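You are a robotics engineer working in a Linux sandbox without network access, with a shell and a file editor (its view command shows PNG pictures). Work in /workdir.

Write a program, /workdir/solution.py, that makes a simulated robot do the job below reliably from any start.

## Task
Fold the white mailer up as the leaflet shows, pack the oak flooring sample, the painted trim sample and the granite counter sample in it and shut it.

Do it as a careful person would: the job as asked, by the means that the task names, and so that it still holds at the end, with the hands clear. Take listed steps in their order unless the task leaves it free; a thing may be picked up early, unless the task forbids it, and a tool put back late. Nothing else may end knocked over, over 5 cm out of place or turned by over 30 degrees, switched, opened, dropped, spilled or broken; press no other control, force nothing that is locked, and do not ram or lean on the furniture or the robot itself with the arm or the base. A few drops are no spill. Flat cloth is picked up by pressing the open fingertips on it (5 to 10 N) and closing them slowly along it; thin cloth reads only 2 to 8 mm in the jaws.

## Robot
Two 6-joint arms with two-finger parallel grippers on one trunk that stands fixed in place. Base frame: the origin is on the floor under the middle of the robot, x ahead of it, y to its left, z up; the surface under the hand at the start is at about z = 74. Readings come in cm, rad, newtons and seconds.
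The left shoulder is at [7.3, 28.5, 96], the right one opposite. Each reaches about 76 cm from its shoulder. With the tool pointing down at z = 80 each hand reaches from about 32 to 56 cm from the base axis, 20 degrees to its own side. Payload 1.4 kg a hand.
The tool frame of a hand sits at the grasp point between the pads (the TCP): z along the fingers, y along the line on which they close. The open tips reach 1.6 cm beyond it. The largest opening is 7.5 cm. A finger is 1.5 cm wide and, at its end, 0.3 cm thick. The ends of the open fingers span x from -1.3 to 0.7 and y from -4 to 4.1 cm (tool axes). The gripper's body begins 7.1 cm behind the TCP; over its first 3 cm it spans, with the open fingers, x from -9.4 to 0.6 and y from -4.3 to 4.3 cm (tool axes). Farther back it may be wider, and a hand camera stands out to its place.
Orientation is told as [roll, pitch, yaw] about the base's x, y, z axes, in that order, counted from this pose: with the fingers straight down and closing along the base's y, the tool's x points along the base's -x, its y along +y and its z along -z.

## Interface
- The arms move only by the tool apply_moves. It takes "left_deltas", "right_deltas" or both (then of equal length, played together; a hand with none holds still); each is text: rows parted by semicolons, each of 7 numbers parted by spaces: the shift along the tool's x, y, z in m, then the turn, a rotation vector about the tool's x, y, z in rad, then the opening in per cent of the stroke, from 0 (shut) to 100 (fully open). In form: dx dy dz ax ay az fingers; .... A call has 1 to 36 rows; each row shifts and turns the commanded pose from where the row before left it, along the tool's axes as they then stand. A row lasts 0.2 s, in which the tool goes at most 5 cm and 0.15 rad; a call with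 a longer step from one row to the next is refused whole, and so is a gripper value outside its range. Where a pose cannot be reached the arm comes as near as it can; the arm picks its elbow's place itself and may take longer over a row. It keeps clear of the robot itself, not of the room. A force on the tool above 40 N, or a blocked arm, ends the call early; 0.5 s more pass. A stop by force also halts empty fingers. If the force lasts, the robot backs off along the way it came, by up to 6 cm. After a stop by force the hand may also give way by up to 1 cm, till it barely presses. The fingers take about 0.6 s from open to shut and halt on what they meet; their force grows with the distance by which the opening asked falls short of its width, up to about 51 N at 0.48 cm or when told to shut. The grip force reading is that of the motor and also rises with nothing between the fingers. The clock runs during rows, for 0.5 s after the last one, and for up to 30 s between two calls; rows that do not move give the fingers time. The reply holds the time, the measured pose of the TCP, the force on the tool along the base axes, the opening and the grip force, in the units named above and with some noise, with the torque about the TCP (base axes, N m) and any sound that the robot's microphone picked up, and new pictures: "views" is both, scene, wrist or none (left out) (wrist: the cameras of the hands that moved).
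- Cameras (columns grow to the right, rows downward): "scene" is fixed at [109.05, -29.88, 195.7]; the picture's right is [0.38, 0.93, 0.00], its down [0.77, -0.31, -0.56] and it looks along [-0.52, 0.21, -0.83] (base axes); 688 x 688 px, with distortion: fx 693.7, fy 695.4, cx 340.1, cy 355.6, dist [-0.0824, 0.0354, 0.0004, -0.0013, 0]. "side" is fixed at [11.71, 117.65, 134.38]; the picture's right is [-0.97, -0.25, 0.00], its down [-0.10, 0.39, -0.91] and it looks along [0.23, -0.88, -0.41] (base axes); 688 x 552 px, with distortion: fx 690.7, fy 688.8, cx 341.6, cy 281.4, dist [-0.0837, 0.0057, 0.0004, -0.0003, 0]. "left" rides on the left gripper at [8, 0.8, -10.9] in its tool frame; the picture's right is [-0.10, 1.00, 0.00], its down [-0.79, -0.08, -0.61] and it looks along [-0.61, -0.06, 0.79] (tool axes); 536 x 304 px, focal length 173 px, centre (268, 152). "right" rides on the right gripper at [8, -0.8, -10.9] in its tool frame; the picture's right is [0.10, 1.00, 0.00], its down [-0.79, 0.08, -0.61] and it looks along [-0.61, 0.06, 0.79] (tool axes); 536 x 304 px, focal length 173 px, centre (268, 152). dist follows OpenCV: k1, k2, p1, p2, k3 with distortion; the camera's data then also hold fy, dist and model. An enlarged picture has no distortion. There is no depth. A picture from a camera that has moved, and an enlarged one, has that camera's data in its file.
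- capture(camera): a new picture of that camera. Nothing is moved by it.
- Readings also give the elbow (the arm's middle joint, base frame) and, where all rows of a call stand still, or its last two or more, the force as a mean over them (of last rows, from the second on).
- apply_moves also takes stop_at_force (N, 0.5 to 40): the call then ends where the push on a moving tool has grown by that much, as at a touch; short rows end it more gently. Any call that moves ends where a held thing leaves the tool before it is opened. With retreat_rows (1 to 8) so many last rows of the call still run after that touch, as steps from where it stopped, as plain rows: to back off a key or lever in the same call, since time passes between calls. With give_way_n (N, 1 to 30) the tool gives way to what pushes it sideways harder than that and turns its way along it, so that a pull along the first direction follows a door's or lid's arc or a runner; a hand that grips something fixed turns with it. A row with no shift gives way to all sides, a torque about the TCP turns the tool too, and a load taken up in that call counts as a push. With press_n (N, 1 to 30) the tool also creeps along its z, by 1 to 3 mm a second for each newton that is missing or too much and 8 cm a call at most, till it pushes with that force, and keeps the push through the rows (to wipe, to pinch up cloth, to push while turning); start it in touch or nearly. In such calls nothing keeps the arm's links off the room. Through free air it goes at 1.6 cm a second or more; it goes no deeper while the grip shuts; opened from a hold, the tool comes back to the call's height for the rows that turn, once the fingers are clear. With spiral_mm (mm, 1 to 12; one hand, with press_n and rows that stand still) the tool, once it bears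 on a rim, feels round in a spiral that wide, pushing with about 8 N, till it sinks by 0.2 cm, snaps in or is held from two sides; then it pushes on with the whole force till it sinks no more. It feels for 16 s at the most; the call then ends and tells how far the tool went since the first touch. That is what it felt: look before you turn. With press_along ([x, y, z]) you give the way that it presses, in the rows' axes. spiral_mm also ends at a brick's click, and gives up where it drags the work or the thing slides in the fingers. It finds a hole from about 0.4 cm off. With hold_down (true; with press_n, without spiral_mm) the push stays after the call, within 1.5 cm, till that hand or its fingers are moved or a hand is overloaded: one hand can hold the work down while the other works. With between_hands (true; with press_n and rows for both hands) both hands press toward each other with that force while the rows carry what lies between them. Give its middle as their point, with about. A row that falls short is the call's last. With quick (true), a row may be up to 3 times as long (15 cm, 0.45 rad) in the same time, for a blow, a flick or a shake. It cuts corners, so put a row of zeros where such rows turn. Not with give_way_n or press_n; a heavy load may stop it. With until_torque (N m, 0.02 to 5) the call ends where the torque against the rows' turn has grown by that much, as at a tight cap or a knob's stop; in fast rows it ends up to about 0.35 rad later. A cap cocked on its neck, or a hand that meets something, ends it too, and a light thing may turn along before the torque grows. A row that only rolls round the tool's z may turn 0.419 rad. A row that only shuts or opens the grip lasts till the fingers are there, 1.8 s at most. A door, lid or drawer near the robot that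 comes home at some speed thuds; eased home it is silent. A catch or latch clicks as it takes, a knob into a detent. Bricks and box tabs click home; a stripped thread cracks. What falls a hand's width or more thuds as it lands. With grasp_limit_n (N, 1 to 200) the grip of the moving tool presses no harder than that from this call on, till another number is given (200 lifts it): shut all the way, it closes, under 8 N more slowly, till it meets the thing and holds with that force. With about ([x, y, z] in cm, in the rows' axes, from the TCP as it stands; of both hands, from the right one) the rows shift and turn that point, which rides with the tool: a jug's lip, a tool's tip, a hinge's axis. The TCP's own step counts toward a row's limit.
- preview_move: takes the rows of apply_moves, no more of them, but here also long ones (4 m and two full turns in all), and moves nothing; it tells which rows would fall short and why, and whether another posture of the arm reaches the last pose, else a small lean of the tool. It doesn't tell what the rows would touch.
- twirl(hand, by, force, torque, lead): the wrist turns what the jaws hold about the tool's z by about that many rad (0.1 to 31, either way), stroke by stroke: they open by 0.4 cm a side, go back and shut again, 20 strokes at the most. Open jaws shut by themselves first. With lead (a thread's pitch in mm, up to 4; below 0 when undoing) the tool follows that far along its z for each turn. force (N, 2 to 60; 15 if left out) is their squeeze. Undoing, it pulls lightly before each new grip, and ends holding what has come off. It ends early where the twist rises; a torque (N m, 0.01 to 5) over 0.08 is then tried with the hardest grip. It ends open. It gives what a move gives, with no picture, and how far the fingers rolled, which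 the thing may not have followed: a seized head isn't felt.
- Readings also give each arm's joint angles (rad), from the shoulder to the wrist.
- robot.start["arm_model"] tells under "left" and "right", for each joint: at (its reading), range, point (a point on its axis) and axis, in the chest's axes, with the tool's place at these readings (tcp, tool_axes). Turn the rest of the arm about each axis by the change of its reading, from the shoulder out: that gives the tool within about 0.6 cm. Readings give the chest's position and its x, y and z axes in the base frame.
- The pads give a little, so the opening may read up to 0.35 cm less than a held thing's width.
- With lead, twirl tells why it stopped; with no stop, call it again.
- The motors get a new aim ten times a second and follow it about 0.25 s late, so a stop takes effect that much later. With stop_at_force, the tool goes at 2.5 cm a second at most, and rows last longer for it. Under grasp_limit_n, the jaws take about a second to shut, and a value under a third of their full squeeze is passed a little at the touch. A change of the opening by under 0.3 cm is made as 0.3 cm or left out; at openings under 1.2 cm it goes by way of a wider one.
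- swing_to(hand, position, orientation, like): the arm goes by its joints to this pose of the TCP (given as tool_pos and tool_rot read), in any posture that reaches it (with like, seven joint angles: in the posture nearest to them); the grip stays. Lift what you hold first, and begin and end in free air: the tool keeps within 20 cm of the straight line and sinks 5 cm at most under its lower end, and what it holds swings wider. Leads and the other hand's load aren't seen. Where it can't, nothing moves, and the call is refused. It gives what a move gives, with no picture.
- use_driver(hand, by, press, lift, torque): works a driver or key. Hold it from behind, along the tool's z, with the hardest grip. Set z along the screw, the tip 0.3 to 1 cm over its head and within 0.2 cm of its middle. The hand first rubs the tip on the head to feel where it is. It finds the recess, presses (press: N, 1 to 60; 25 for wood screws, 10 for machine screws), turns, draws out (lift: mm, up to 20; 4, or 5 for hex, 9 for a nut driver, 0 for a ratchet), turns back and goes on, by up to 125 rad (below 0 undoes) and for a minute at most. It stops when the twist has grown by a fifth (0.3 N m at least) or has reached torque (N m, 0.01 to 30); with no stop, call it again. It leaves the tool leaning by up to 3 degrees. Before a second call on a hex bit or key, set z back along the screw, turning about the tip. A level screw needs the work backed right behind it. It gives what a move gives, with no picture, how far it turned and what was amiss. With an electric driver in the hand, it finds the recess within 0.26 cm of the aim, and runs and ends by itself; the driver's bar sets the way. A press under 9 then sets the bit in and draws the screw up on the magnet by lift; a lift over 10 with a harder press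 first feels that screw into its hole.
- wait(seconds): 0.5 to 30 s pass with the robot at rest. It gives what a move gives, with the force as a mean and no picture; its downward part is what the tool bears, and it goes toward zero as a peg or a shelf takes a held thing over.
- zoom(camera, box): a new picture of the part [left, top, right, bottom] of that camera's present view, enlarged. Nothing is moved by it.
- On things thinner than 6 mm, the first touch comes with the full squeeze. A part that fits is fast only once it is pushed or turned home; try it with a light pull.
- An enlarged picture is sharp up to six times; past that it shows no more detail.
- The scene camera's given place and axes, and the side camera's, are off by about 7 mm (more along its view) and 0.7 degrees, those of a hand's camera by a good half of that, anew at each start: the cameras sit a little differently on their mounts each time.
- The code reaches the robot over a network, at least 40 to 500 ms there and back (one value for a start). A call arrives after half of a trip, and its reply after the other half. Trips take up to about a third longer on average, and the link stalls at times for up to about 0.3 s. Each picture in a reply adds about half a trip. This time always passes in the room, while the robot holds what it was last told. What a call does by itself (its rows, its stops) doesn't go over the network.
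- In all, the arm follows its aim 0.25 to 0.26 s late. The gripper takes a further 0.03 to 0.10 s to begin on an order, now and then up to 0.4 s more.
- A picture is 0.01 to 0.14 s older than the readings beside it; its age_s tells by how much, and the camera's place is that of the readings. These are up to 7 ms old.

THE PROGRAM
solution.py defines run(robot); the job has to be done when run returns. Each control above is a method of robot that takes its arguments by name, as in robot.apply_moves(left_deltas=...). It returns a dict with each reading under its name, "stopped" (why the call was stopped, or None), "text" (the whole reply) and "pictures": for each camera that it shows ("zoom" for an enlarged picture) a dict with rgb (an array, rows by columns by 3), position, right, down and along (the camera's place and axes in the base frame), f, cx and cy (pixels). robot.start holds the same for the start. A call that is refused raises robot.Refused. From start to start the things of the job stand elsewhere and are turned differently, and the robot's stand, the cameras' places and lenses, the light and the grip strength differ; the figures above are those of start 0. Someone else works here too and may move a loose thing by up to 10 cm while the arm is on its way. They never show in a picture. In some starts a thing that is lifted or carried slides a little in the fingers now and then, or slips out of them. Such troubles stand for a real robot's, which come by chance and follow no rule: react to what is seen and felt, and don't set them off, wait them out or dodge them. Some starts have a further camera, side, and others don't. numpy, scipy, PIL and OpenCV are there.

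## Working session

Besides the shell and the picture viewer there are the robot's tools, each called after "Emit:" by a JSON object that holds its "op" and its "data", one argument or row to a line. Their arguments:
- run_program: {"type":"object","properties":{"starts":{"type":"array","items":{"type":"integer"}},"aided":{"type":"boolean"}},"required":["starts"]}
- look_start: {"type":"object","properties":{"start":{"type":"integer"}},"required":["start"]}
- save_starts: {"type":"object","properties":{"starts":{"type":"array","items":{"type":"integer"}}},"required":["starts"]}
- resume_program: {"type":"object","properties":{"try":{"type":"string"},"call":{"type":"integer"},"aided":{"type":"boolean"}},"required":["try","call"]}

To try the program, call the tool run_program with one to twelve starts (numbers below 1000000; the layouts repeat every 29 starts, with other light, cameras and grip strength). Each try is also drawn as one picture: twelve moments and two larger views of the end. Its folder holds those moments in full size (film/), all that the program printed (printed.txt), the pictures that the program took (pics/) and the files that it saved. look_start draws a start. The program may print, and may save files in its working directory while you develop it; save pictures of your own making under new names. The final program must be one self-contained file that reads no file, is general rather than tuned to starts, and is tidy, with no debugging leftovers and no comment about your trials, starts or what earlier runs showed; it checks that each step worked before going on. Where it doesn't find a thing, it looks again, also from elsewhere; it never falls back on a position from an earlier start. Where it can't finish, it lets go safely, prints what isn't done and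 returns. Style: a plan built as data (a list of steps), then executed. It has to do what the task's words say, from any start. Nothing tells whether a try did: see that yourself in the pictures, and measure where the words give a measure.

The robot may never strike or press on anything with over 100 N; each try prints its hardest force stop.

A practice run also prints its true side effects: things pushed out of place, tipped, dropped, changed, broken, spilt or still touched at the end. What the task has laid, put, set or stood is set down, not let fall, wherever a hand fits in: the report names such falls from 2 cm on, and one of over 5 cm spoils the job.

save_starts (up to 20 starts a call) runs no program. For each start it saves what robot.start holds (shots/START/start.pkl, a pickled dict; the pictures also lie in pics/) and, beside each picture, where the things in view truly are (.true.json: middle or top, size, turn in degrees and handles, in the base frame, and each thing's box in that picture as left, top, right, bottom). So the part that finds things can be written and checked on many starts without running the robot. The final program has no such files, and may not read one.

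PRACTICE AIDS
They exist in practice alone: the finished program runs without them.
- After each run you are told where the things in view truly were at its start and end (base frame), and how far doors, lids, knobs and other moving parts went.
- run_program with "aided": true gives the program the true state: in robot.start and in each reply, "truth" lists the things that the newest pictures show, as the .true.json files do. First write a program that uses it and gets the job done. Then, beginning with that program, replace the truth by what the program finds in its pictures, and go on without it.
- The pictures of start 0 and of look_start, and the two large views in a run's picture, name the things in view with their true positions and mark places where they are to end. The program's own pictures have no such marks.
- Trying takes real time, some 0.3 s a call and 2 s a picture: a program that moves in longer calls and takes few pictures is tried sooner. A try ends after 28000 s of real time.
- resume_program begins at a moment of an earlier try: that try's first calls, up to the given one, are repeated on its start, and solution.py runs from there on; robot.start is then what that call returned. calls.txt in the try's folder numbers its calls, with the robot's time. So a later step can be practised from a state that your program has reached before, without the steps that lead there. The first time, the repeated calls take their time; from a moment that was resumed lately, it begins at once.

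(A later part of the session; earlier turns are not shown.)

```bash
cd /workdir && cat dev/sim.py
```

```text
"""My own rough stand-in for the robot and the blank, for planning motions."""
import sys,os; sys.path.insert(0,os.path.dirname(__file__))
import numpy as np, mujoco, cv2, pickle
from scipy.spatial.transform import Rotation as Rot
from scipy.spatial import ConvexHull
from blank import PANELS,CARD
from kin import Kin
R0=np.diag([-1.,1,-1]); rv=lambda v:Rot.from_rotvec(v).as_matrix(); logr=lambda R:Rot.from_matrix(R).as_rotvec()
KP=np.array([70,69,63,15.7,12.8,11.2]); KD=np.array([5,5,5,1.2,1.1,.9]); FR=np.array([.3,.7,.65,.14,.12,.07])
HANDS=('left','right'); SIDE={'left':1,'right':-1}
S=lambda v:' '.join('%.6f'%(x/100) for x in np.ravel(v))
def boxv(x0,x1,y0,y1,z0,z1): return np.array([(x,y,z) for x in(x0,x1) for y in(y0,y1) for z in(z0,z1)],float)
def cyl(a,b,r,n=10):
    a,b=np.array(a,float),np.array(b,float); d=(b-a)/np.linalg.norm(b-a); u=np.cross(d,[.3,.5,.81]); u/=np.linalg.norm(u); v=np.cross(d,u)
    return np.array([p+r*(u*np.cos(t)+v*np.sin(t)) for p in(a,b) for t in np.arange(n)*2*np.pi/n])
SAMPLES={'oak flooring sample':((10,5.4,1.6),.06,(120,62,38)),'painted trim sample':((9,5.4,1.6),.045,(110,140,105)),'granite counter sample':((7.6,5,1.6),.164,(110,100,95))}
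class World:
    def __init__(s,box,samples,edge=26.,mu_card=.4,mu_pad=1.,mu_fin=.7,mu_table=.35):
        s.meshes={}; s.col={}; 
        def G(name,v,col,attr=''):
            s.meshes[name]=np.array(v,float); s.col[name]=col; return '<geom name="%s" type="mesh" mesh="%s" %s/>'%(name,name,attr)
        def arm(h):
            k=h[0]; bit,oth=(2,4) if k=='l' else (4,2); A='contype="%d" conaffinity="1" friction="%.2f .003 .0001" priority="2" mass="%%g"'%(bit,mu_fin); D=(45,45,48)
            J=lambda i,ax:'<joint name="%s%d" axis="%s" armature="%g" damping="%g" frictionloss="%g" solreffriction="0.005 1" solimpfriction="0.99 0.999 0.001"/>'%(k,i,ax,.03 if i<3 else .004,KD[i],FR[i])
            fing=''
            for sg,f in((1,'p'),(-1,'n')):
                M=lambda v:np.array(v,float)*[1,sg,1]; th=lambda z:.3+(1.6-z)*.29
                sec=lambda z,x0,y0=.06:[(x0,y0,z),(.55,y0,z),(x0,th(z)*.6,z),(.55,th(z),z)]
                fing+='<body name="%s%s" gravcomp="1"><joint name="%s%s" type="slide" axis="0 %d 0" range="0 .0375" armature="1.5" damping="120" solreflimit=".004 1"/>'%(k,f,k,f,sg)
                fing+=G(k+f+'pad',M([(x,y,z) for y in(0,.1) for x,z in((-.6,1.6),(.55,1.6),(.55,-3),(-2.4,-3),(-2.4,-.3))]),D,(A%.005).replace('%.2f .003'%mu_fin,'%.2f .003'%mu_pad)+' condim="4"')
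                fing+=G(k+f+'blade',M(sec(1.6,-.6)+sec(-2.4,-4.8)+sec(-4.4,-6.8)),D,A%.03)
                fing+=G(k+f+'web',M([(x,y,z) for y in(.06,1.3) for x,z in((-4.8,-2.4),(-9.4,-4.4),(-4.8,-4.4))]),D,A%.01)
                fing+=G(k+f+'base',M(boxv(-9.4,.6,.06,2.1,-5.6,-4.4)),D,A%.03)+'</body>'
            hand=G(k+'rail',boxv(-9.4,.6,-4.3,4.3,-7.8,-5.65),D,A%.2)+G(k+'barrel',cyl((-4.43,0,-7.8),(-4.43,0,-13.5),2.9),D,A%.25)+G(k+'motor',boxv(-9.4,-7.3,-1.4,1.4,-11,-7.8),D,A%.03)
            hand+=G(k+'mast',boxv(-1.6,8.4,-.45+.4*SIDE[h],.45+.4*SIDE[h],-12.6,-11.7),D,A%.01)+G(k+'cam',boxv(-1,1,-1,1,-1,1)@rv([0,.66,0])+[8.65,.85*SIDE[h],-11.75],D,A%.02)
            e=Kin.L2*np.array([-np.sin(Kin.BEND),0,np.cos(Kin.BEND)])
            return ('<body name="%sb0" pos="%s" gravcomp="1">'%(k,S([6,30*SIDE[h],96]))+J(0,'0 0 1')+G(k+'sh',cyl((2,-3,0),(2,3,0),3.4),D,A%.5)+
              '<body pos="%s" gravcomp="1">'%S([2,0,0])+J(1,'0 1 0')+G(k+'up',cyl((0,0,0),(0,0,Kin.L1),3),(200,200,205),A%1)+
              '<body pos="%s" gravcomp="1">'%S([0,0,Kin.L1])+J(2,'0 1 0')+G(k+'fore',cyl((-6,0,2),e,2.7),(200,200,205),A%.8)+G(k+'elb',cyl((0,-3.5,0),(0,3.5,0),3.4),D,A%.2)+
              '<body pos="%s" gravcomp="1">'%S(e)+J(3,'0 1 0')+G(k+'w1',cyl((0,-3.3,0),(0,3.3,0),3),D,A%.3)+G(k+'w2',cyl((2.9,0,Kin.L3),(7,0,Kin.L3),3),D,A%.1)+G(k+'w3',boxv(2,5,-2,2,0,Kin.L3),D,A%.1)+
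              '<body pos="%s" gravcomp="1">'%S([0,0,Kin.L3])+J(4,'1 0 0')+G(k+'w4',cyl((0,0,-2.5),(0,0,3.1),2.9),D,A%.3)+
              '<body name="%stool" pos="%s" gravcomp="1">'%(k,S(Kin.TOOL))+J(5,'0 0 1').replace('<joint','<joint pos="%s"'%S(-Kin.TOOL))+hand+fing+'</body>'*6)
        s.len={}
        def panel(n,o0):
            par,o,ax,poly=PANELS[n]; o=np.array([*o,0.]); p=np.array(poly,float)
            x='<body name="%s" pos="%s">'%(n,S(o-o0))
            if par is None: x='<body name="floor" pos="%s" euler="0 0 %g"><freejoint name="floor"/>'%(S([box[0],box[1],74+CARD/2]),np.radians(box[2]))
            else:
                a=np.array(ax,float); on=p[np.abs((p-o[:2])@[-a[1],a[0]])<1e-3]@a; s.len[n]=on.max()-on.min()
                x+='<joint name="%s" axis="%g %g 0" range="-2 3.002" armature="%g" damping="%g" stiffness="1" solreflimit=".004 1" solimplimit=".99 .999 .001"/>'%(n,*ax,2e-6*s.len[n],2e-4*s.len[n])
            x+=G(n,[(a-o[0],b-o[1],z) for a,b in p for z in(-CARD/2,CARD/2)],(215,200,180),'density="160" contype="1" conaffinity="7" friction="%g .001 .0001"'%mu_card)
            return x+''.join(panel(c,o) for c in PANELS if PANELS[c][0]==n)+'</body>'
        body=arm('left')+arm('right')+panel('floor',np.zeros(3))
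        for n,(x,y,yaw,*z) in samples.items():
            d,m,c=SAMPLES[n]; k=n.split()[0]; body+='<body name="%s" pos="%s" euler="0 0 %g"><freejoint name="%s"/>'%(k,S([x,y,74.8+sum(z)]),np.radians(yaw),k)+G(k,boxv(-1,1,-1,1,-1,1)*d/2,c,'mass="%g" contype="1" conaffinity="7" friction=".45 .002 .0001"'%m)+'</body>'
        st='<geom name="table" type="box" pos="%s" size="%s" contype="1" conaffinity="7" priority="1" friction="%g .001 .0001"/>'%(S([edge+45,-5,72]),S([45,62,2]),mu_table); s.meshes['table']=boxv(-45,45,-62,62,-2,2); s.col['table']=(205,145,80)
        st+=G('beam',boxv(-5,13,-38,38,85,91.5),(30,30,33),'contype="1" conaffinity="1"')+G('leaflet',[(edge+47+dx+t,y,z) for dx,z in((0,74),(9,100)) for t in(0,.5) for y in(-2,45)],(220,215,205),'contype="1" conaffinity="7"')
        ex=''.join('<exclude body1="%s" body2="%s"/>'%(a+k,b+k) for k in'LR' for a,b in(('outer','inner'),))+''.join('<exclude body1="floor" body2="inner%s"/>'%k for k in 'LR')
        xml='<mujoco><compiler angle="radian"/><option timestep=".002" integrator="implicitfast" cone="elliptic" impratio="5"><flag multiccd="enable"/></option><default><geom solref=".005 1" solimp=".97 .995 .0005"/></default><asset>'+''.join('<mesh name="%s" vertex="%s"/>'%(n,S(v)) for n,v in s.meshes.items() if n!='table')+'</asset><worldbody>'+st+body+'</worldbody><contact>'+ex+'</contact><equality>'+''.join('<joint joint1="%sp" joint2="%sn" solref=".004 1" solimp=".99 .999 .001"/>'%(k,k) for k in'lr')+'</equality></mujoco>'
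        s.m=m=mujoco.MjModel.from_xml_string(xml); s.d=mujoco.MjData(m); s.faces={}
        for n,v in s.meshes.items():
            h=ConvexHull(v); F={}
            for e,t in zip(h.equations,h.simplices): F.setdefault(tuple(np.round(e,3)),set()).update(t)
            out=[]
            for e,idx in F.items():
                p=v[list(idx)]; c=p.mean(0); u=(p[0]-c); w=np.cross(e[:3],u); out.append((np.array(e[:3]),p[np.argsort(np.arctan2((p-c)@w,(p-c)@u))]))
            s.faces[n]=out
    def pose(s,n):
        g=s.m.geom(n)
        if n=='table': return s.d.geom_xpos[g.id]*100,np.eye(3)
        b=g.bodyid[0]; return s.d.xpos[b]*100,s.d.xmat[b].reshape(3,3)
    def draw(s,pos,C,f,W,H,cx=None,cy=None,lines=True):
        cx=W/2 if cx is None else cx; cy=H/2 if cy is None else cy
        im=np.zeros((H,W,3),'u1'); im[:]=(120,100,85); zb=np.zeros((H,W),'f4'); L=np.array([.35,.25,.9])
        for n,F in s.faces.items():
            p,R=s.pose(n); A=C.T@R; t=C.T@(p-pos)
            for nr,v in F:
                q=v@A.T+t; nc=A@nr; d=nc@q[0]
                if d>=-1e-4 or q[:,2].max()<1.5: continue
                if q[:,2].min()<1.5:
                    o=[]
                    for a,b in zip(q,np.roll(q,-1,0)):
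                        if a[2]>=1.5: o.append(a)
                        if (a[2]-1.5)*(b[2]-1.5)<0: o.append(a+(b-a)*(1.5-a[2])/(b[2]-a[2]))
                    q=np.array(o)
                u=q[:,:2]/q[:,2:]*f+[cx,cy]; x0,y0=np.maximum(np.floor(u.min(0)),0).astype(int); x1,y1=np.minimum(np.ceil(u.max(0))+1,[W,H]).astype(int)
                if x1<=x0 or y1<=y0: continue
                mk=np.zeros((y1-y0,x1-x0),'u1'); pts=np.round((u-[x0,y0])*16).astype('i4'); cv2.fillConvexPoly(mk,pts,1,8,4)
                if lines: cv2.polylines(mk,[pts],True,2,1,8,4)
                iz=(nc[0]*(np.arange(x0,x1)-cx)[None]/f+nc[1]*(np.arange(y0,y1)-cy)[:,None]/f+nc[2])/d; iz=np.minimum(iz,1/q[:,2].min())
                k=(mk>0)&(iz>zb[y0:y1,x0:x1]); zb[y0:y1,x0:x1][k]=iz[k]; c=np.array(s.col[n],float)
                if n in PANELS and abs(nr[2])<.5: c=np.array([95.,65,40])
                if lines and c[0]<50: c=c*2.2 if n[0]=='l' else c*[2.6,2,2]
                c=c*(.62+.38*((R@nr)@L))
                im[y0:y1,x0:x1][k]=c; im[y0:y1,x0:x1][k&(mk==2)]=c*.55
        return im
class Refused(Exception): pass
class Robot:
    Refused=Refused
    def __init__(s,box=(38,0,0),samples=None,edge=26.,seed=0,err=0.,crease=.75,pics=False,**kw):
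        if samples is None: samples={'oak flooring sample':(48,36,30),'painted trim sample':(52,-35,100),'granite counter sample':(38,-38,10)}
        s.w=World(box,samples,edge,**kw); s.m,s.d=m,d=s.w.m,s.w.d; s.rng=rng=np.random.default_rng(seed); s.K={h:Kin(SIDE[h]) for h in HANDS}; s.names=list(samples); s.pics=pics
        s.qi={h:np.array([m.joint(h[0]+str(i)).qposadr[0] for i in range(6)]) for h in HANDS}; s.vi={h:np.array([m.joint(h[0]+str(i)).dofadr[0] for i in range(6)]) for h in HANDS}
        s.fq={h:[m.joint(h[0]+f).qposadr[0] for f in'pn'] for h in HANDS}; s.fv={h:[m.joint(h[0]+f).dofadr[0] for f in'pn'] for h in HANDS}
        s.off={h:err*rng.normal(size=6)*np.radians([.3,.3,.4,.8,.6,.8]) for h in HANDS}; s.mount={h:(err*rng.normal(size=3)*.2,err*rng.normal(size=3)*.004) for h in HANDS}
        s.cmd={'left':(np.array([27,15.,97]),R0),'right':(np.array([27,-28.,99]),R0)}; s.aim={h:s.K[h].ik(*s.cmd[h])[0] for h in HANDS}; s.servo={h:s.aim[h].copy() for h in HANDS}
        s.g={h:7.5 for h in HANDS}; s.gs=dict(s.g); s.lim={h:51. for h in HANDS}
        for h in HANDS: d.qpos[s.qi[h]]=s.aim[h]+s.off[h]; d.qpos[s.fq[h]]=.0375
        s.cn=list(s.w.len); s.cj=np.array([m.joint(n).id for n in s.cn]); s.cq=m.jnt_qposadr[s.cj]; s.cl=np.array([s.w.len[n] for n in s.cn]); n=len(s.cn)
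        s.org=np.zeros(n); s.sg=np.ones(n); s.set=np.zeros(n); s.emax=np.zeros(n); s.Mc=crease; s.locked=set(); s.sounds=[]; s.film=[]; s.every=0; s.hits={}; s.near={}; s.calls=0
        s.own={h:[m.geom(g).id for g in s.w.meshes if g[0]==h[0] and m.geom(g).contype[0] in(2,4) and g[1:] not in('sh','up','elb','ppad','npad')] for h in HANDS}
        mujoco.mj_forward(m,d); s.tick(10); s.start=s.reply('both')
    STATE='cmd aim servo g gs lim org sg set emax locked'.split()
    def save(s): return pickle.dumps(({k:getattr(s,k) for k in s.STATE},s.d.qpos.copy(),s.d.time))
    def load(s,b):
        a,q,t=pickle.loads(b); s.__dict__.update(a); s.d.qpos[:]=q; s.d.time=t; mujoco.mj_forward(s.m,s.d); s.tick(2)
    def angles(s): return dict(zip(s.cn,np.degrees(s.d.qpos[s.cq])))
    def tick(s,n=1):
        m,d=s.m,s.d
        for _ in range(n):
            th=np.degrees(d.qpos[s.cq]); rest=s.org+s.sg*s.set; fl=s.sg*(th-rest)<-8; s.org[fl]=rest[fl]; s.sg[fl]*=-1; s.set[fl]=0
            e=s.sg*(th-s.org); s.set=np.where(e>8,np.maximum(s.set,np.minimum(.5*e-1,e-8)),s.set); s.set+=np.where((e>8)&(s.set<.6*e),(.6*e-s.set)*.02/4,0); s.emax=np.maximum(s.emax,np.abs(th))
            k=s.Mc*s.cl/np.maximum(10,.5*s.emax)*57.3/100; rest=s.org+s.sg*s.set; A=dict(zip(s.cn,th))
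            for c in'LR':
                if c not in s.locked and A['outer'+c]>82 and A['top'+c]+A['inner'+c]+A['outer'+c]>265 and A['top'+c]>50: s.locked.add(c); s.sounds.append('a click')
                if c in s.locked:
                    for n in('outer','top','inner'): i=s.cn.index(n+c); k[i]=4; rest[i]=90
            m.jnt_stiffness[s.cj]=k; m.qpos_spring[s.cq]=np.radians(rest)
            for h in HANDS: s.servo[h]+=(s.aim[h]-s.servo[h])*.14; s.gs[h]+=np.clip(s.g[h]-s.gs[h],-.25,.25)
            for _ in range(5):
                for h in HANDS:
                    d.qfrc_applied[s.vi[h]]=KP*(s.servo[h]+s.off[h]-d.qpos[s.qi[h]]); w=d.qpos[s.fq[h]].sum()*100
                    d.qfrc_applied[s.fv[h]]=np.clip(106*(s.gs[h]-w-(.5 if s.gs[h]<.01 else 0)),-s.lim[h],51)
                mujoco.mj_step(m,d,2)
            if s.every and int(d.time/s.every)!=int((d.time-.02)/s.every): s.snap()
    def snap(s,tag=''): s.film.append((s.d.time,tag,s.d.qpos.copy()))
    def touching(s):
        out={}; f=np.zeros(6)
        for i,c in enumerate(s.d.contact):
            a,b=(s.m.geom(g).name for g in c.geom); ra,rb=(s.m.geom_contype[g]>1 for g in c.geom)
            if ra or rb or 'leaflet' in(a,b) or 'beam' in(a,b):
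                mujoco.mj_contactForce(s.m,s.d,i,f); k=(a,b) if ra else (b,a); out[k]=out.get(k,0)+f[0]
        return out
    def gap(s):
        best=(99,'',''); B=s.m.geom('beam').id; X=s.d.geom_xpos; rb=s.m.geom_rbound
        for a,b in[(a,b) for a in s.own['left'] for b in s.own['right']]+[(a,B) for h in HANDS for a in s.own[h]]:
            if (np.linalg.norm(X[a]-X[b])-rb[a]-rb[b])*100<min(best[0],5):
                x=mujoco.mj_geomDistance(s.m,s.d,a,b,.05,None)*100
                if x<best[0]: best=(x,s.m.geom(a).name,s.m.geom(b).name)
        return best
    def read(s,h): q=s.d.qpos[s.qi[h]]-s.off[h]; return q,*s.K[h].fk(q)
    def force(s,h):
        q,p,R=s.read(h); J=s.K[h].jac(q,p); J[:3]/=100; t=KP*(s.servo[h]-q)-KD*s.d.qvel[s.vi[h]]; return -np.linalg.solve(J@J.T+1e-4*np.eye(6),J@t)
    def truth(s):
        p,R=s.w.pose('floor'); T=[{'name':'white mailer','centre':list(p),'yaw':np.degrees(np.arctan2(R[1,0],R[0,0]))-90,'tilt':np.degrees(np.arccos(min(1,R[2,2])))}]
        N={'fear':'front ear','bear':'back ear','outer':'outer wall','top':'wall top','inner':'inner wall','wing':'lid wing','front':'front wall','back':'back wall','lid':'lid','tuck':'tuck flap'}
        for n,a in s.angles().items(): T.append({'name':'white mailer '+(N[n] if n in N else {'L':'left ','R':'right '}[n[-1]]+N[n[:-1]]),'now':a})
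        for n in s.names: p,R=s.w.pose(n.split()[0]); T.append({'name':n,'centre':list(p),'yaw':np.degrees(np.arctan2(R[1,0],R[0,0]))})
        return T
    def camera(s,name):
        if name in HANDS:
            k=SIDE[name]; c=np.array([8,.8*k,-10.9]); C=np.array([[-.1*k,1,0],[-.79,-.08*k,-.61],[-.61,-.06*k,.79]]).T; C=Rot.from_matrix(C).as_matrix()
            _,p,R=s.read(name); pt,Rt=s.w.pose(name[0]+'rail'); dp,dr=s.mount[name]; nom=(p+R@c,R@C); tr=(pt+Rt@(c+dp),Rt@rv(dr)@C); f,W,H=173,536,304
        else:
            pos=np.array([20,95,140.]); al=np.array([40,0,74])-pos; al/=np.linalg.norm(al); r=np.cross(al,[0,0,1]); r/=np.linalg.norm(r); nom=tr=(pos,np.c_[r,np.cross(al,r),al]); f,W,H=690,688,552
        return nom,tr,f,W,H
    def picture(s,name,box=None):
        nom,tr,f,W,H=s.camera(name); cx,cy=W/2,H/2
        if box is not None: k=min(W/(box[2]-box[0]),H/(box[3]-box[1])); f*=k; cx=(cx-box[0])*k; cy=(cy-box[1])*k; W,H=int((box[2]-box[0])*k),int((box[3]-box[1])*k)
        rgb=cv2.resize(s.w.draw(*tr,2*f,2*W,2*H,2*cx+.5,2*cy+.5,False),(W,H),interpolation=cv2.INTER_AREA) if s.pics else np.zeros((H,W,3),'u1')
        return dict(rgb=rgb,position=nom[0],right=nom[1][:,0],down=nom[1][:,1],along=nom[1][:,2],f=f,cx=cx,cy=cy)
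    def reply(s,views=None,stopped=None,**ex):
        s.calls+=1; r={'t':round(s.d.time,1),'stopped':stopped,'text':' '.join(s.sounds),'pictures':{},'truth':s.truth(),**ex}; s.sounds=[]
        for h in HANDS:
            q,p,R=s.read(h); F=s.force(h); k=-SIDE[h]; w=s.d.qpos[s.fq[h]].sum()*100
            r.update({h+'_tool_pos':list(np.round(p,2)),h+'_tool_rot':list(Rot.from_matrix(R@R0).as_euler('xyz')),h+'_force':[round(float(x),1) for x in F[:3]],h+'_wrist_torque':list(F[3:]),h+'_gripper_width':round(float(w),2),h+'_gripper_force':float(abs(s.d.qfrc_applied[s.fv[h][0]])),h+'_joint angles':[k*q[0],q[1],0,q[2],q[3],k*q[4]+np.pi/2,k*q[5]]})
        for c in{'both':('scene','side','left','right'),'scene':('scene','side'),'wrist':HANDS}.get(views,()): r['pictures'][c]=s.picture(c)
        return r
    def apply_moves(s,left_deltas=None,right_deltas=None,views=None,stop_at_force=None,grasp_limit_n=None,quick=False):
        rows={h:np.array([r.split() for r in t.split(';')],float) for h,t in(('left',left_deltas),('right',right_deltas)) if t}; n=len(next(iter(rows.values()))); k=3 if quick else 1
        for h,r in rows.items():
            if len(r)!=n or n>36 or np.linalg.norm(r[:,:3],axis=1).max()>.0501*k or np.linalg.norm(r[:,3:6],axis=1).max()>.1501*k or r[:,6].min()<0 or r[:,6].max()>100: raise Refused('bad rows')
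            if grasp_limit_n: s.lim[h]=min(51,grasp_limit_n)
        s.tick(12); ex={}; stopped=None; F0={h:s.force(h)[:3] for h in rows}
        for i in range(n):
            a={h:s.cmd[h] for h in rows}; N=10
            if stop_at_force: N=max(10,int(max(np.linalg.norm(r[i,:3]) for r in rows.values())*100/2.5/.02))
            for j in range(1,N+1):
                for h,r in rows.items():
                    p,R=a[h]; p=p+R@r[i,:3]*100*j/N; R=R@rv(r[i,3:6]*j/N); q,mg=s.K[h].ik(p,R); s.cmd[h]=(p,R); s.g[h]=r[i,6]*.075
                    if mg<0: ex[h+' hand out of reach, approached as far as the arm can']='row %d q %s margin %.2f'%(i+1,np.round(q,2),mg); q=np.clip(q,s.K[h].lo,s.K[h].hi)
                    s.aim[h]=q
                s.tick()
                if j%5==0:
                    for h in rows:
                        F=s.force(h)[:3]; u=a[h][1]@rows[h][i,:3]; u=u/(np.linalg.norm(u)+1e-9)
                        if np.linalg.norm(F)>46 or (stop_at_force and -(F-F0[h])@u>stop_at_force): stopped='force %s %.0f'%(h,np.linalg.norm(F))
                    if stopped: break
            for k,v in s.touching().items(): s.hits[k]=max(s.hits.get(k,0),v)
            g=s.gap()
            if g[0]<s.near.get('d',99): s.near={'d':round(g[0],1),'a':g[1],'b':g[2],'t':round(s.d.time,1)}
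            if stopped:
                for h in rows: s.cmd[h]=s.read(h)[1:]; s.aim[h]=s.read(h)[0]
                break
            if all(np.abs(r[i,:6]).max()<1e-7 for r in rows.values()):
                for _ in range(40):
                    if all(abs(s.g[h]-s.gs[h])<.01 for h in rows): break
                    s.tick()
        for h in rows:
            if any(k.startswith(h) for k in ex): s.cmd[h]=s.K[h].fk(s.aim[h])
        s.tick(25); return s.reply(views,stopped,**ex)
    def wait(s,seconds): s.tick(int(seconds/.02)); return s.reply()
    def capture(s,camera): s.tick(10); r=s.reply(); r['pictures'][camera]=s.picture(camera); return r
    def zoom(s,camera,box): s.tick(10); r=s.reply(); r['pictures']['zoom']=s.picture(camera,box); return r
    def sheet(s,views=((-60,25),),cols=4,size=420,span=44,film=None,at=(0,0,6),out='/workdir/pics/m.png'):
        q0=s.d.qpos.copy(); ims=[]
        for t,tag,q in film or s.film:
            s.d.qpos[:]=q; mujoco.mj_kinematics(s.m,s.d); p,R=s.w.pose('floor'); c=p+R@np.array(at,float)
            for az,el in views:
                az,el=np.radians([az,el]); al=-np.array([-np.cos(az)*np.cos(el),-np.sin(az)*np.cos(el),np.sin(el)]); r=np.cross(al,[0,0,1]); r/=np.linalg.norm(r)
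                keep=s.w.faces; s.w.faces={k:v for k,v in keep.items() if k not in('beam','leaflet') and k[1:] not in('sh','up','elb','fore')}
                im=s.w.draw(c-150*al,np.c_[r,np.cross(al,r),al],size*150/span,size,int(size*.8))[...,::-1].copy(); s.w.faces=keep
                cv2.putText(im,'%.1f %s'%(t,tag),(3,14),0,.5,(0,255,255),1); ims.append(im)
        while len(ims)%cols: ims.append(ims[0]*0)
        cv2.imwrite(out,np.vstack([np.hstack(ims[i:i+cols]) for i in range(0,len(ims),cols)])); s.d.qpos[:]=q0; mujoco.mj_forward(s.m,s.d)
if __name__=='__main__':
    import time; r=Robot(pics=True); t=time.time(); r.wait(5); print('5s in',time.time()-t,r.d.ncon,r.reply()['left_tool_pos']); r.snap(); r.sheet(views=((-60,25),(0,40)),cols=2,size=700,span=90)
    t=time.time(); r.capture('left'); print(time.time()-t)
```

```bash
cd /workdir && cat dev/base.py dev/kin.py dev/blank.py
```

```text
import numpy as np, cv2, json, pickle
from scipy.spatial.transform import Rotation as Rot
R0=np.diag([-1.,1,-1])
def rot_of(rpy): return Rot.from_euler('xyz',rpy).as_matrix()@R0
def rv(v): return Rot.from_rotvec(v).as_matrix()
def logr(R): return Rot.from_matrix(R).as_rotvec()
class Bot:
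    def __init__(s,robot):
        s.r=robot; s.last=robot.start
        s.cmd={h:s.pose(h) for h in('left','right')}
        s.grip={h:100. for h in('left','right')}
        s.log=[]
    def pose(s,h): return np.array(s.last[h+'_tool_pos'],float),rot_of(s.last[h+'_tool_rot'])
    def rows(s,h,path):
        p,R=s.cmd[h]; out=[]
        for q,Q,g in path:
            out.append(' '.join('%.5f'%x for x in (*(R.T@(q-p)/100),*logr(R.T@Q)))+' %.1f'%g); p,R=q,Q
        return ';'.join(out)
    def line(s,h,p,R=None,g=None,v=3.,w=0.14,start=None):
        p0,Q=start or s.cmd[h]; R=Q if R is None else R; g=s.grip[h] if g is None else g
        p=np.array(p,float); d=logr(Q.T@R); n=int(max(1,np.ceil(np.linalg.norm(p-p0)/v),np.ceil(np.linalg.norm(d)/w)))
        return [(p0+(p-p0)*k/n,Q@rv(d*k/n),g) for k in range(1,n+1)]
    def play(s,paths,**kw):
        n=max(map(len,paths.values()))
        paths={h:p+[p[-1]]*(n-len(p)) for h,p in paths.items()}
        for i in range(0,n,36):
            a={h+'_deltas':s.rows(h,p[i:i+36]) for h,p in paths.items()}
            k=dict(kw)
            if i+36<n: k.pop('views',None)
            s.last=s.r.apply_moves(**a,**k)
            for h,p in paths.items():
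                e=p[i:i+36][-1]; s.cmd[h]=e[:2]; s.grip[h]=e[2]
            if s.last['stopped']: break
        return s.last
    def go(s,h,p,R=None,g=None,v=3.,**kw): return s.play({h:s.line(h,p,R,g,v)},**kw)
    def show(s,h,tag=''):
        p,R=s.pose(h); c,C=s.cmd[h]; L=s.last
        ex={k:v for k,v in L.items() if 'reach' in k or 'sound' in k or 'hear' in k}
        print(tag,h,'t',L['t'],'p',p,'err',np.round(p-c,2),'rerr',np.round(np.degrees(logr(R@C.T)),1),'F',L[h+'_force'],'w',L[h+'_gripper_width'],'q',L[h+'_joint angles'],L['stopped'] or '',ex or '')
def project(cam,P):
    P=np.asarray(P,float)-cam['position']; z=P@cam['along']; x=P@cam['right']/z; y=P@cam['down']/z
    if 'dist' in cam:
        k1,k2,p1,p2,k3=cam['dist']; r=x*x+y*y; d=1+k1*r+k2*r*r+k3*r**3
        x,y=x*d+2*p1*x*y+p2*(r+2*x*x),y*d+p1*(r+2*y*y)+2*p2*x*y
    return np.stack([x*cam['f']+cam['cx'],y*cam.get('fy',cam['f'])+cam['cy']],-1)
def zoom_at(robot,name,P,rad):
    cam=robot.start['pictures'][name]; u,v=project(cam,P); r=rad*cam['f']/np.linalg.norm(np.array(P)-cam['position'])
    H,W=cam['rgb'].shape[:2]
    return robot.zoom(camera=name,box=[int(max(0,u-r)),int(max(0,v-r*H/W)),int(min(W,u+r)),int(min(H,v+r*H/W))])
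def Rz(a): return rv([0,0,a])
def frame(z,y):
    z=np.array(z,float); z/=np.linalg.norm(z); y=np.array(y,float); y-=z*(y@z); y/=np.linalg.norm(y)
    return np.column_stack([np.cross(y,z),y,z])
class Box:
    def __init__(s,b): s.b=b; s.T={}; s.upd(b.last)
    def upd(s,r):
        for t in r.get('truth') or []: s.T[t['name']]=t
        m=s.T['white mailer']; s.c=np.array([*m['centre'][:2],74.]); s.R=Rz(np.radians(m['yaw']+90))
    def w(s,p): return s.c+s.R@np.array(p,float)
    def loc(s,p): return s.R.T@(np.array(p,float)-s.c)
    def ang(s,tag='',r=None):
        r=r or s.b.last; T={t['name']:t for t in r.get('truth') or []}
        m=T.get('white mailer',{})
        print('  ANG',tag,m.get('centre'),m.get('yaw'),m.get('tilt'),{n[13:].replace('left ','L').replace('right ','R').replace(' wall',''):round(t['now']) for n,t in sorted(T.items()) if 'now' in t and 'mailer' in n and abs(t['now'])>.5})
TIP=np.array([-.3,0,1.6])
def tipgo(b,B,h,p,R,g=None,v=3.,tip=TIP,**kw):
    Rw=B.R@R; return b.go(h,B.w(p)-Rw@tip,Rw,g,v,**kw)
def tipof(b,B,h,tip=TIP):
    p,R=b.pose(h); return np.round(B.loc(p+R@tip),2)
np.set_printoptions(suppress=True,precision=2)
import builtins
_logf=open('log.txt','w')
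def print(*a): builtins.print(*a,file=_logf,flush=True)
class Snap:
    def __init__(s,robot,B): s.r=robot; s.B=B; s.n=0
    def __call__(s,tag,P=(0,8,3),rad=18,cam='side'):
        r=zoom_at(s.r,cam,s.B.w(P),rad); s.B.ang('%d %s'%(s.n,tag),r); cv2.imwrite('s%02d.png'%s.n,r['pictures']['zoom']['rgb'][...,::-1]); s.n+=1; return r
def path(b,B,h,pts,R,tip,g=None,v=.5,**kw):
    out=[]; st=None; Rw=B.R@R
    for p in pts:
        out+=b.line(h,B.w(p)-Rw@tip,Rw,g,v,start=st); st=out[-1][:2]
    return b.play({h:out},**kw)
_play=Bot.play
def play2(s,paths,**kw):
    r=_play(s,paths,**kw); s.log.append(({h:(p.copy(),R.copy()) for h,(p,R) in s.cmd.items()},{k:v for k,v in r.items() if k!='pictures'}))
    pickle.dump(s.log,open('log.pkl','wb'))
    for k,v in r.items():
        if 'reach' in k: print('!!',k[:5],v); s.cmd[k.split()[0]]=s.pose(k.split()[0])
    return r
Bot.play=play2
import numpy as np
UP=np.array([0.,0.,1.])
class Kin:
    """Joints: azimuth, shoulder, elbow, wrist pitch, wrist yaw, roll (right-arm signs for both arms)."""
    L1,L2,BEND,L3,TOOL=26.4,25.224,0.2402,7.41,np.array([4.43,0.,16.61])
    def __init__(s,side):
        s.side=side; s.base=np.array([6.,30.*side,96.])
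        s.lo=np.array([-2.58,-1.535,.035,-1.535,-1.535,-2.059]); s.hi=np.array([2.58,2.059,3.054,1.535,1.535,2.059])
    def of_reading(s,q):
        m=-s.side; return np.array([m*q[0],q[1],q[3],q[4],m*(q[5]-np.pi/2),m*q[6]])
    def chain(s,q):
        e=np.array([np.cos(q[0]),np.sin(q[0]),0]); n=np.array([-e[1],e[0],0])
        d=lambda a:np.sin(a)*e+np.cos(a)*UP
        p2=s.base+2*e; p3=p2+s.L1*d(q[1]); p4=p3+s.L2*d(q[1]+q[2]-s.BEND); f=q[1]+q[2]+q[3]; w=p4+s.L3*d(f); a5=d(f+np.pi/2)
        z=np.cos(q[4])*d(f)+np.sin(q[4])*np.cross(a5,d(f)); x=np.cos(q[5])*a5+np.sin(q[5])*np.cross(z,a5)
        R=np.column_stack([x,np.cross(z,x),z])
        return w+R@s.TOOL,R,np.array([s.base,p2,p3,p4,w,w]),np.array([UP,n,n,n,a5,z])
    def fk(s,q): return s.chain(q)[:2]
    def jac(s,q,point):
        _,_,P,A=s.chain(q); return np.vstack([np.cross(A,point-P).T,A.T])
    def ik(s,p,R):
        w=p-R@s.TOOL-s.base; az=np.arctan2(w[1],w[0]); e=np.array([np.cos(az),np.sin(az),0]); n=np.array([-e[1],e[0],0]); z=R[:,2]
        q5=-np.arcsin(np.clip(z@n,-1,1)); f=np.arctan2(z@e,z[2])%(2*np.pi); a5=np.cos(f)*e-np.sin(f)*UP
        q6=np.arctan2(R[:,0]@np.cross(z,a5),R[:,0]@a5)
        r=w@e-2-s.L3*np.sin(f); h=w[2]-s.L3*np.cos(f); D=np.hypot(r,h)
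        c=(D*D-s.L1**2-s.L2**2)/(2*s.L1*s.L2); b=np.arccos(np.clip(c,-1,1))
        q2=np.arctan2(r,h)-np.arctan2(s.L2*np.sin(b),s.L1+s.L2*np.cos(b)); q3=b+s.BEND
        q=np.array([az,q2,q3,f-q2-q3,q5,q6])
        return q,min((q-s.lo).min(),(s.hi-q).min(),(s.L1+s.L2-D)/10)
import numpy as np
from scipy.spatial.transform import Rotation as Rot
CARD=.3
def rv(v): return Rot.from_rotvec(v).as_matrix()
def mirror(half): return half+[(x,-y) for x,y in half[::-1]]
def panels():
    P={'floor':(None,(0,0),(0,0),[(-5.4,9.33),(5.4,9.33),(5.4,-9.33),(-5.4,-9.33)]),
       'front':('floor',(-5.4,0),(0,1),mirror([(-5.4,9),(-12.46,9)])),
       'back':('floor',(5.4,0),(0,-1),mirror([(5.4,9),(12.46,9)])),
       'lid':('back',(12.46,0),(0,-1),mirror([(12.46,8.2),(22.85,8.2)])),
       'tuck':('lid',(22.85,0),(0,-1),mirror([(22.85,7.65),(27.5,7.65),(28.45,7.4),(29.15,6.7),(29.4,5.75)]))}
    ear=[(5.75,9),(12.2,9),(12.15,11.5),(10.7,13.85),(6.1,13.85),(5.75,13.5)]
    for s,k in((1,'L'),(-1,'R')):
        for name,parent,y,poly in(('fear','front',9,[(-x,y) for x,y in ear]),('bear','back',9,ear),
            ('outer','floor',9.33,[(-5.55,9.33),(5.55,9.33),(5.55,16.43),(-5.55,16.43)]),
            ('top','outer'+k,16.43,[(-5.2,16.43),(5.2,16.43),(5.2,17.11),(-5.2,17.11)]),
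            ('inner','top'+k,17.11,[(-5.15,17.11),(5.15,17.11),(4.85,23.8),(-4.85,23.8)]),
            ('wing','lid',8.2,[(12.85,8.2),(22.3,8.2),(20.2,14.25),(17.3,14.2),(15.5,13),(14,11.5),(13,9.5)])):
            P[name+k]=(parent,(0,s*y),(s,0),[(x,s*y) for x,y in poly])
    return P
PANELS=panels()
def frames(ang):
    F={}
    for n,(par,o,ax,_) in PANELS.items():
        if par is None: F[n]=(np.eye(3),np.zeros(3)); continue
        R=rv(np.radians(ang.get(n,0))*np.array([*ax,0.])); o=np.array([*o,CARD/2]); Rp,tp=F[par]
        F[n]=(Rp@R,Rp@(o-R@o)+tp)
    return F
```

View /workdir/pics/m.png

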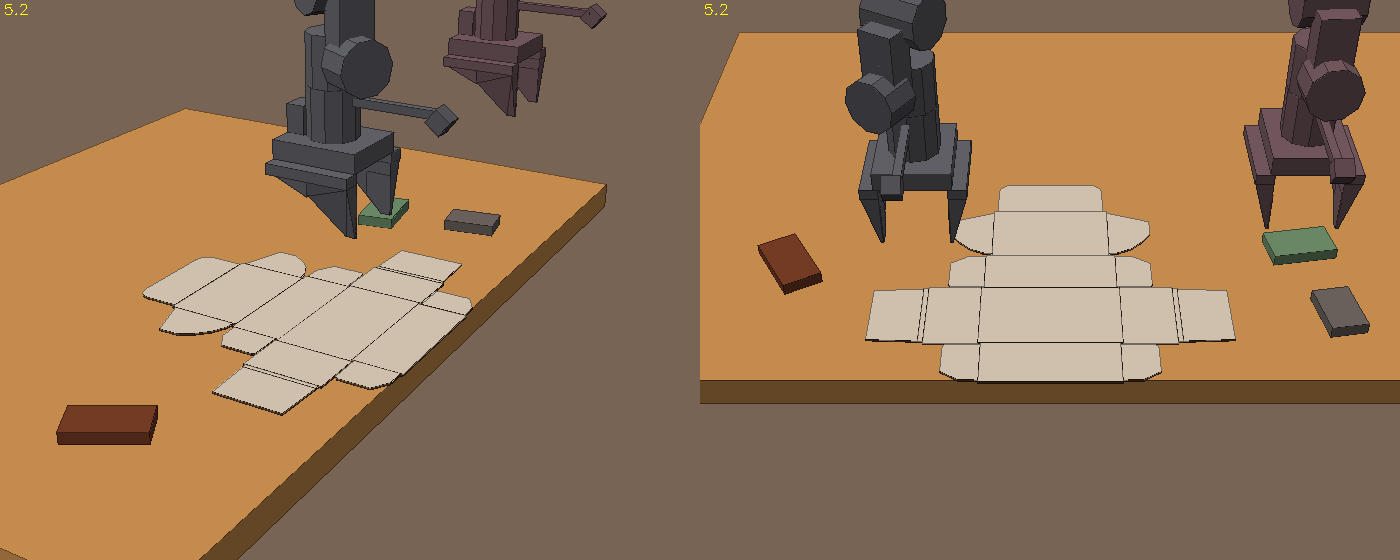

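View /workdir/start0/pics/000_scene.png

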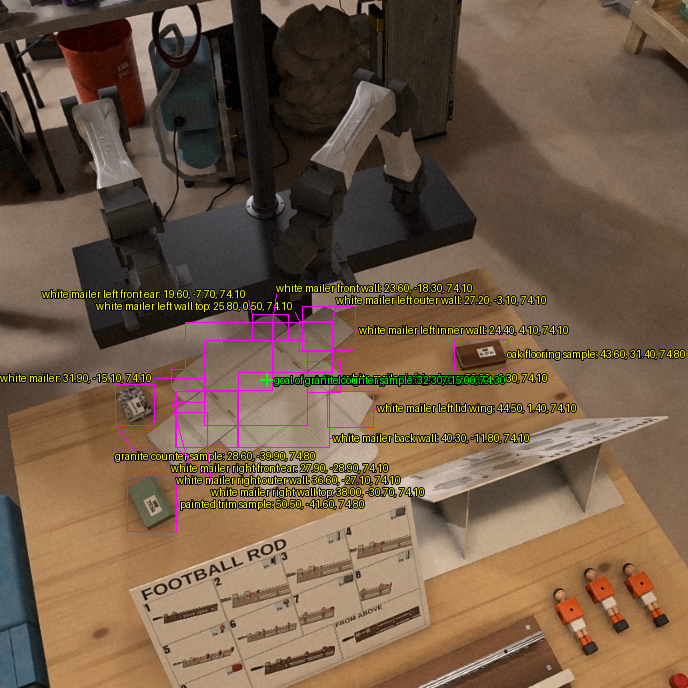

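```bash
cd /workdir && cat runs/010_start7/solution.py | tail -n +91; ls runs/010_start7 runs/010_start7/*/ | head -60; ls shots/0; cat shots/0/pics/*scene*true.json | head -c 5000
```

```text
def run(robot):
    b=Bot(robot); B=Box(b); L,Rr='left','right'; snap=Snap(robot,B); rad=np.radians
    key=min({7:(36.2,-7.3),4:(31.4,-7.4),2:(28.7,-6.6),10:(38.4,-13.7),3:(29.7,3.5)}.items(),key=lambda kv:np.linalg.norm(B.c[:2]-kv[1]))[0]
    Z=np.array([0,0,1.])
    def hold(h,p,lean):
        RH=frame([0,lean,-1],[0,1,0]); tipgo(b,B,h,[*p,5],RH,0,v=4); tipgo(b,B,h,[p[0],p[1],-3.6],RH,0,v=1.5); b.show(h)
    def lift(h,e,d,r,ysign,N=7.5,angs=(8,16,26,36,48,60)):
        e=np.array([*e,0.]); d=np.array([*d,0.]); t=rad(10)
        R=frame(d*np.sin(t)-Z*np.cos(t),-d*ysign); tip=np.array([-.3,3.75*ysign,1.6])
        tipgo(b,B,h,e-2*d+4*Z,R,100,v=4,tip=tip)
        path(b,B,h,[e-2*d-.4*Z,e+(N/2.7+.8)*d-.3*Z],R,tip,v=.9); e=tipof(b,B,h,tip); b.show(h,e); pts=[]
        for a in angs:
            a=rad(a); u=-d*np.cos(a)+Z*np.sin(a); w=d*np.sin(a)+Z*np.cos(a); F=-N*u+min(N/3,a*8)*w
            pts.append(e+d*r+r*u+d*((F@d)/2.7+.5)+Z*(F[2]/7+.5))
        path(b,B,h,pts,R,tip,v=.5); p=tipof(b,B,h,tip); b.show(h,p); snap('lifted',e+d*r,12)
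        path(b,B,h,[p-d*1+3*Z],R,tip,v=1.5); snap('rel',e+d*r,12)
        return e+d*r
    def over(h,H,d,r,ysign,seq,tilt=25):
        d=np.array([*d,0.]); t=rad(tilt); R=frame(d*np.sin(t)-Z*np.cos(t),-d*ysign); tip=np.array([-.3,-.3*ysign,1.6])
        P=lambda a,rr=r:H+rr*(-d*np.cos(rad(a))+Z*np.sin(rad(a)))
        tipgo(b,B,h,H-d*(r+3.5)+Z*8,R,0,tip=tip); path(b,B,h,[H-d*(r+3.5)+Z*1,P(12)],R,tip,v=2); cur=12
        for a,back,wait in seq:
            path(b,B,h,[P(x) for x in np.arange(cur,a,15)[1:]]+[P(a)],R,tip,v=1.5)
            if wait: robot.wait(seconds=wait)
            b.show(h,tipof(b,B,h,tip)); snap('at %d'%a,H,12)
            path(b,B,h,[P(x) for x in np.arange(min(a,170),back,-20)[1:]]+[P(back)],R,tip,v=2); snap('back %d'%back,H,12); cur=back
        path(b,B,h,[P(back)+8*Z-2*d],R,tip,v=2); snap('free',H,12)
    if key in(7,4,2,3):
        hold(Rr,(0,-6),.25); H=lift(L,(8.4,13.85),(0,-1),4.85,1)
    if key==7: over(L,H,(0,-1),3.6,1,[(97,25,0),(97,25,4),(97,30,12),(97,35,28)])
    if key==4:
        over(L,H,(0,-1),3.6,1,[(195,60,2),(195,70,8),(195,70,20)])
        for i in range(2): robot.wait(seconds=10); snap('rest',H,12)
    if key==3: over(L,H,(0,-1),3.6,1,[(150,45,0),(150,45,0),(150,45,0),(150,45,0),(150,50,15)])
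    if key==2:
        over(L,H,(0,-1),3.6,1,[(195,50,2)])
        R=frame([0,-.1,-1],[0,1,0]); tip=np.array([-.3,.3,1.6]); d=np.array([0,-1.,0]); P=lambda a,rr=3.8:H+rr*(-d*np.cos(rad(a))+Z*np.sin(rad(a)))
        tipgo(b,B,L,H+4*d+9*Z,R,0,tip=tip); cur=125; path(b,B,L,[P(cur)],R,tip,v=2)
        for a in(60,25,-12):
            path(b,B,L,[P(x) for x in np.arange(cur,a,-15)[1:]]+[P(a)],R,tip,v=1.5); b.show(L); snap('rev at %d'%a,H,12)
            path(b,B,L,[P(x) for x in np.arange(a,cur,20)[1:]]+[P(cur)],R,tip,v=2.5); snap('rev rel',H,12)
        path(b,B,L,[P(cur)+6*Z],R,tip,v=3); robot.wait(seconds=5); snap('free',H,12)
    if key==10:
        b.go(L,[30,32,92],R0,v=5)
        RH=frame([0,0,-1],[0,1,0]); tipgo(b,B,Rr,[0,0,4],RH,100,v=4); tipgo(b,B,Rr,[0,0,-1.2],RH,100,v=1.5); b.show(Rr); snap('down')
        p,R=b.cmd[Rr]
        b.go(Rr,p+[0,8,0],v=1); b.show(Rr); snap('moved 8')
        b.go(Rr,p+[0,8,0],Rz(.6)@R); b.show(Rr); snap('turned 34')
        b.go(Rr,p+[-5,14,-1],R,v=1.5); b.show(Rr); r=snap('back, -5,+14'); B.upd(r)
        b.go(Rr,b.cmd[Rr][0]+[0,0,8],R,0,v=3); B.upd(snap('up'))
        RP=frame([0,.3,-1],[0,1,0]); tipgo(b,B,Rr,[-10.5,-6,4],RP,0,v=4); hold(L,(0,7),-.4)
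        for z in(-1.5,-3.5):
            tipgo(b,B,Rr,[-10.5,-6,z],RP,0,v=1); b.show(Rr); snap('down %.1f'%z,(-8,0,0)); tipgo(b,B,Rr,[-10.5,-6,2],RP,0,v=2); snap('rel',(-8,0,0))
        b.play({h:b.line(h,b.cmd[h][0]+[0,0,10]) for h in(L,Rr)})
runs/010_start7:
calls.txt
film
film.png
log.pkl
log.txt
pics
printed.txt
s00.png
s01.png
s02.png
s03.png
s04.png
s05.png
s06.png
s07.png
s08.png
s09.png
s10.png
solution.py

runs/010_start7/film/:
00_0s.png
01_5s.png
02_5s.png
03_12s.png
04_18s.png
05_18s.png
06_26s.png
07_26s.png
08_41s.png
09_73s.png
10_73s.png
11_76s.png

runs/010_start7/pics/:
000_left.json
000_left.png
000_right.json
000_right.png
000_scene.json
000_scene.png
000_side.json
000_side.png
008_zoom.json
008_zoom.png
010_zoom.json
010_zoom.png
015_zoom.json
015_zoom.png
017_zoom.json
017_zoom.png
021_zoom.json
021_zoom.png
023_zoom.json
023_zoom.png
027_zoom.json
027_zoom.png
029_zoom.json
029_zoom.png
pics
start.pkl
{"time_s": 0.0, "things": [{"name": "white mailer", "centre": [31.9, -15.1, 74.1], "size": [18.6, 10.8, 0.3], "yaw": -69.0, "tilt": 0, "foot_top_z": [74.0, 74.3], "box": [204, 340, 307, 425]}, {"name": "oak flooring sample", "centre": [43.6, 31.4, 74.8], "size": [10.0, 5.4, 1.6], "yaw": 80.0, "tilt": 0, "foot_top_z": [74.0, 75.6], "box": [454, 339, 507, 371]}, {"name": "white mailer inside", "top": [32.3, -15.0, 74.3], "size": [14.2, 8.1], "yaw": -69.0}, {"name": "painted trim sample", "centre": [50.5, -41.6, 74.8], "size": [9.0, 5.4, 1.6], "yaw": 10.0, "tilt": 0, "foot_top_z": [74.0, 75.6], "box": [127, 475, 176, 531]}, {"name": "granite counter sample", "centre": [28.6, -39.9, 74.8], "size": [7.6, 5.0, 1.6], "yaw": 11.0, "tilt": 0, "foot_top_z": [74.0, 75.6], "box": [115, 384, 154, 425]}, {"name": "white mailer left wall top", "centre": [25.8, 0.5,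 74.1], "moves": "turns", "axis": [0.93, 0.36, 0.0], "pivot": [25.9, 0.2, 74.1], "now": 0.0, "shut_open": [90.0, 0.0], "box": [299, 321, 333, 351]}, {"name": "white mailer left outer wall", "centre": [27.2, -3.1, 74.1], "moves": "turns", "axis": [0.93, 0.36, 0.0], "pivot": [28.5, -6.4, 74.1], "now": -0.0, "shut_open": [90.0, 0.0], "box": [273, 322, 332, 372]}, {"name": "white mailer left inner wall", "centre": [24.4, 4.1, 74.1], "handles": [[23.4, 6.6, 74.1]], "moves": "turns", "axis": [0.93, 0.36, 0.0], "pivot": [25.7, 0.8, 74.1], "now": 0.0, "shut_open": [90.0, 0.0], "box": [302, 306, 355, 350]}, {"name": "white mailer left front ear", "centre": [19.6, -7.7, 74.1], "handles": [[19.3, -5.9, 74.1]], "moves": "turns", "axis": [0.93, 0.36, 0.0], "pivot": [20.2, -10.0, 74.1], "now": -0.0, "shut_open": [90.0, 0.0], "box": [252, 314, 288, 340]}, {"name": "white mailer left back ear", "centre": [36.0, -1.3, 74.1], "handles": [[35.0, 0.3, 74.1]], "moves": "turns", "axis": [0.93, 0.36, 0.0], "pivot": [37.0, -3.4, 74.1], "now": 0.0, "shut_open": [90.0, 0.0], "box": [307, 361, 340, 392]}, {"name": "white mailer right front ear", "centre": [27.9, -28.9, 74.1], "handles": [[28.9, -30.4, 74.1]], "moves": "turns", "axis": [-0.93, -0.36, 0.0], "pivot": [26.8, -26.8, 74.1], "now": -0.0, "shut_open": [90.0, 0.0], "box": [171, 369, 205, 402]}, {"name": "white mailer front wall", "centre": [23.6, -18.3, 74.1], "moves": "turns", "axis": [-0.36, 0.93, 0.0], "pivot": [26.9, -17.1, 74.1], "now": -0.0, "shut_open": [90.0, 0.0], "box": [185, 322, 272, 390]}, {"name": "white mailer back wall", "centre": [40.3, -11.8, 74.1], "moves": "turns", "axis": [0.36, -0.93, 0.0], "pivot": [36.9, -13.1, 74.1], "now": -0.0, "shut_open": [90.0, 0.0], "box": [238, 372, 329, 447]}, {"name": "white mailer left lid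 wing", "centre": [44.5, 1.4, 74.1], "handles": [[44.4, 4.4, 74.1]], "moves": "turns", "axis": [0.93, 0.36, 0.0], "pivot": [45.3, -1.1, 74.1], "now": 0.0, "shut_open": [90.0, 0.0], "box": [327, 391, 373, 427]}, {"name": "white mailer right outer wall", "centre": [36.6, -27.1, 74.1], "moves": "turns", "axis": [-0.93, -0.36, 0.0], "pivot": [35.3, -23.8, 74.1], "now": -0.0, "shut_open": [90.0, 0.0], "box": [176, 391, 237, 447]}, {"name": "white mailer right wall top", "centre": [38.0, -30.7, 74.1], "moves": "turns", "axis": [-0.93, -0.36, 0.0], "pivot": [37.9, -30.4, 74.1], "now": 0.0, "shut_open": [90.0, 0.0], "box": [175, 412, 207, 447]}]}
```

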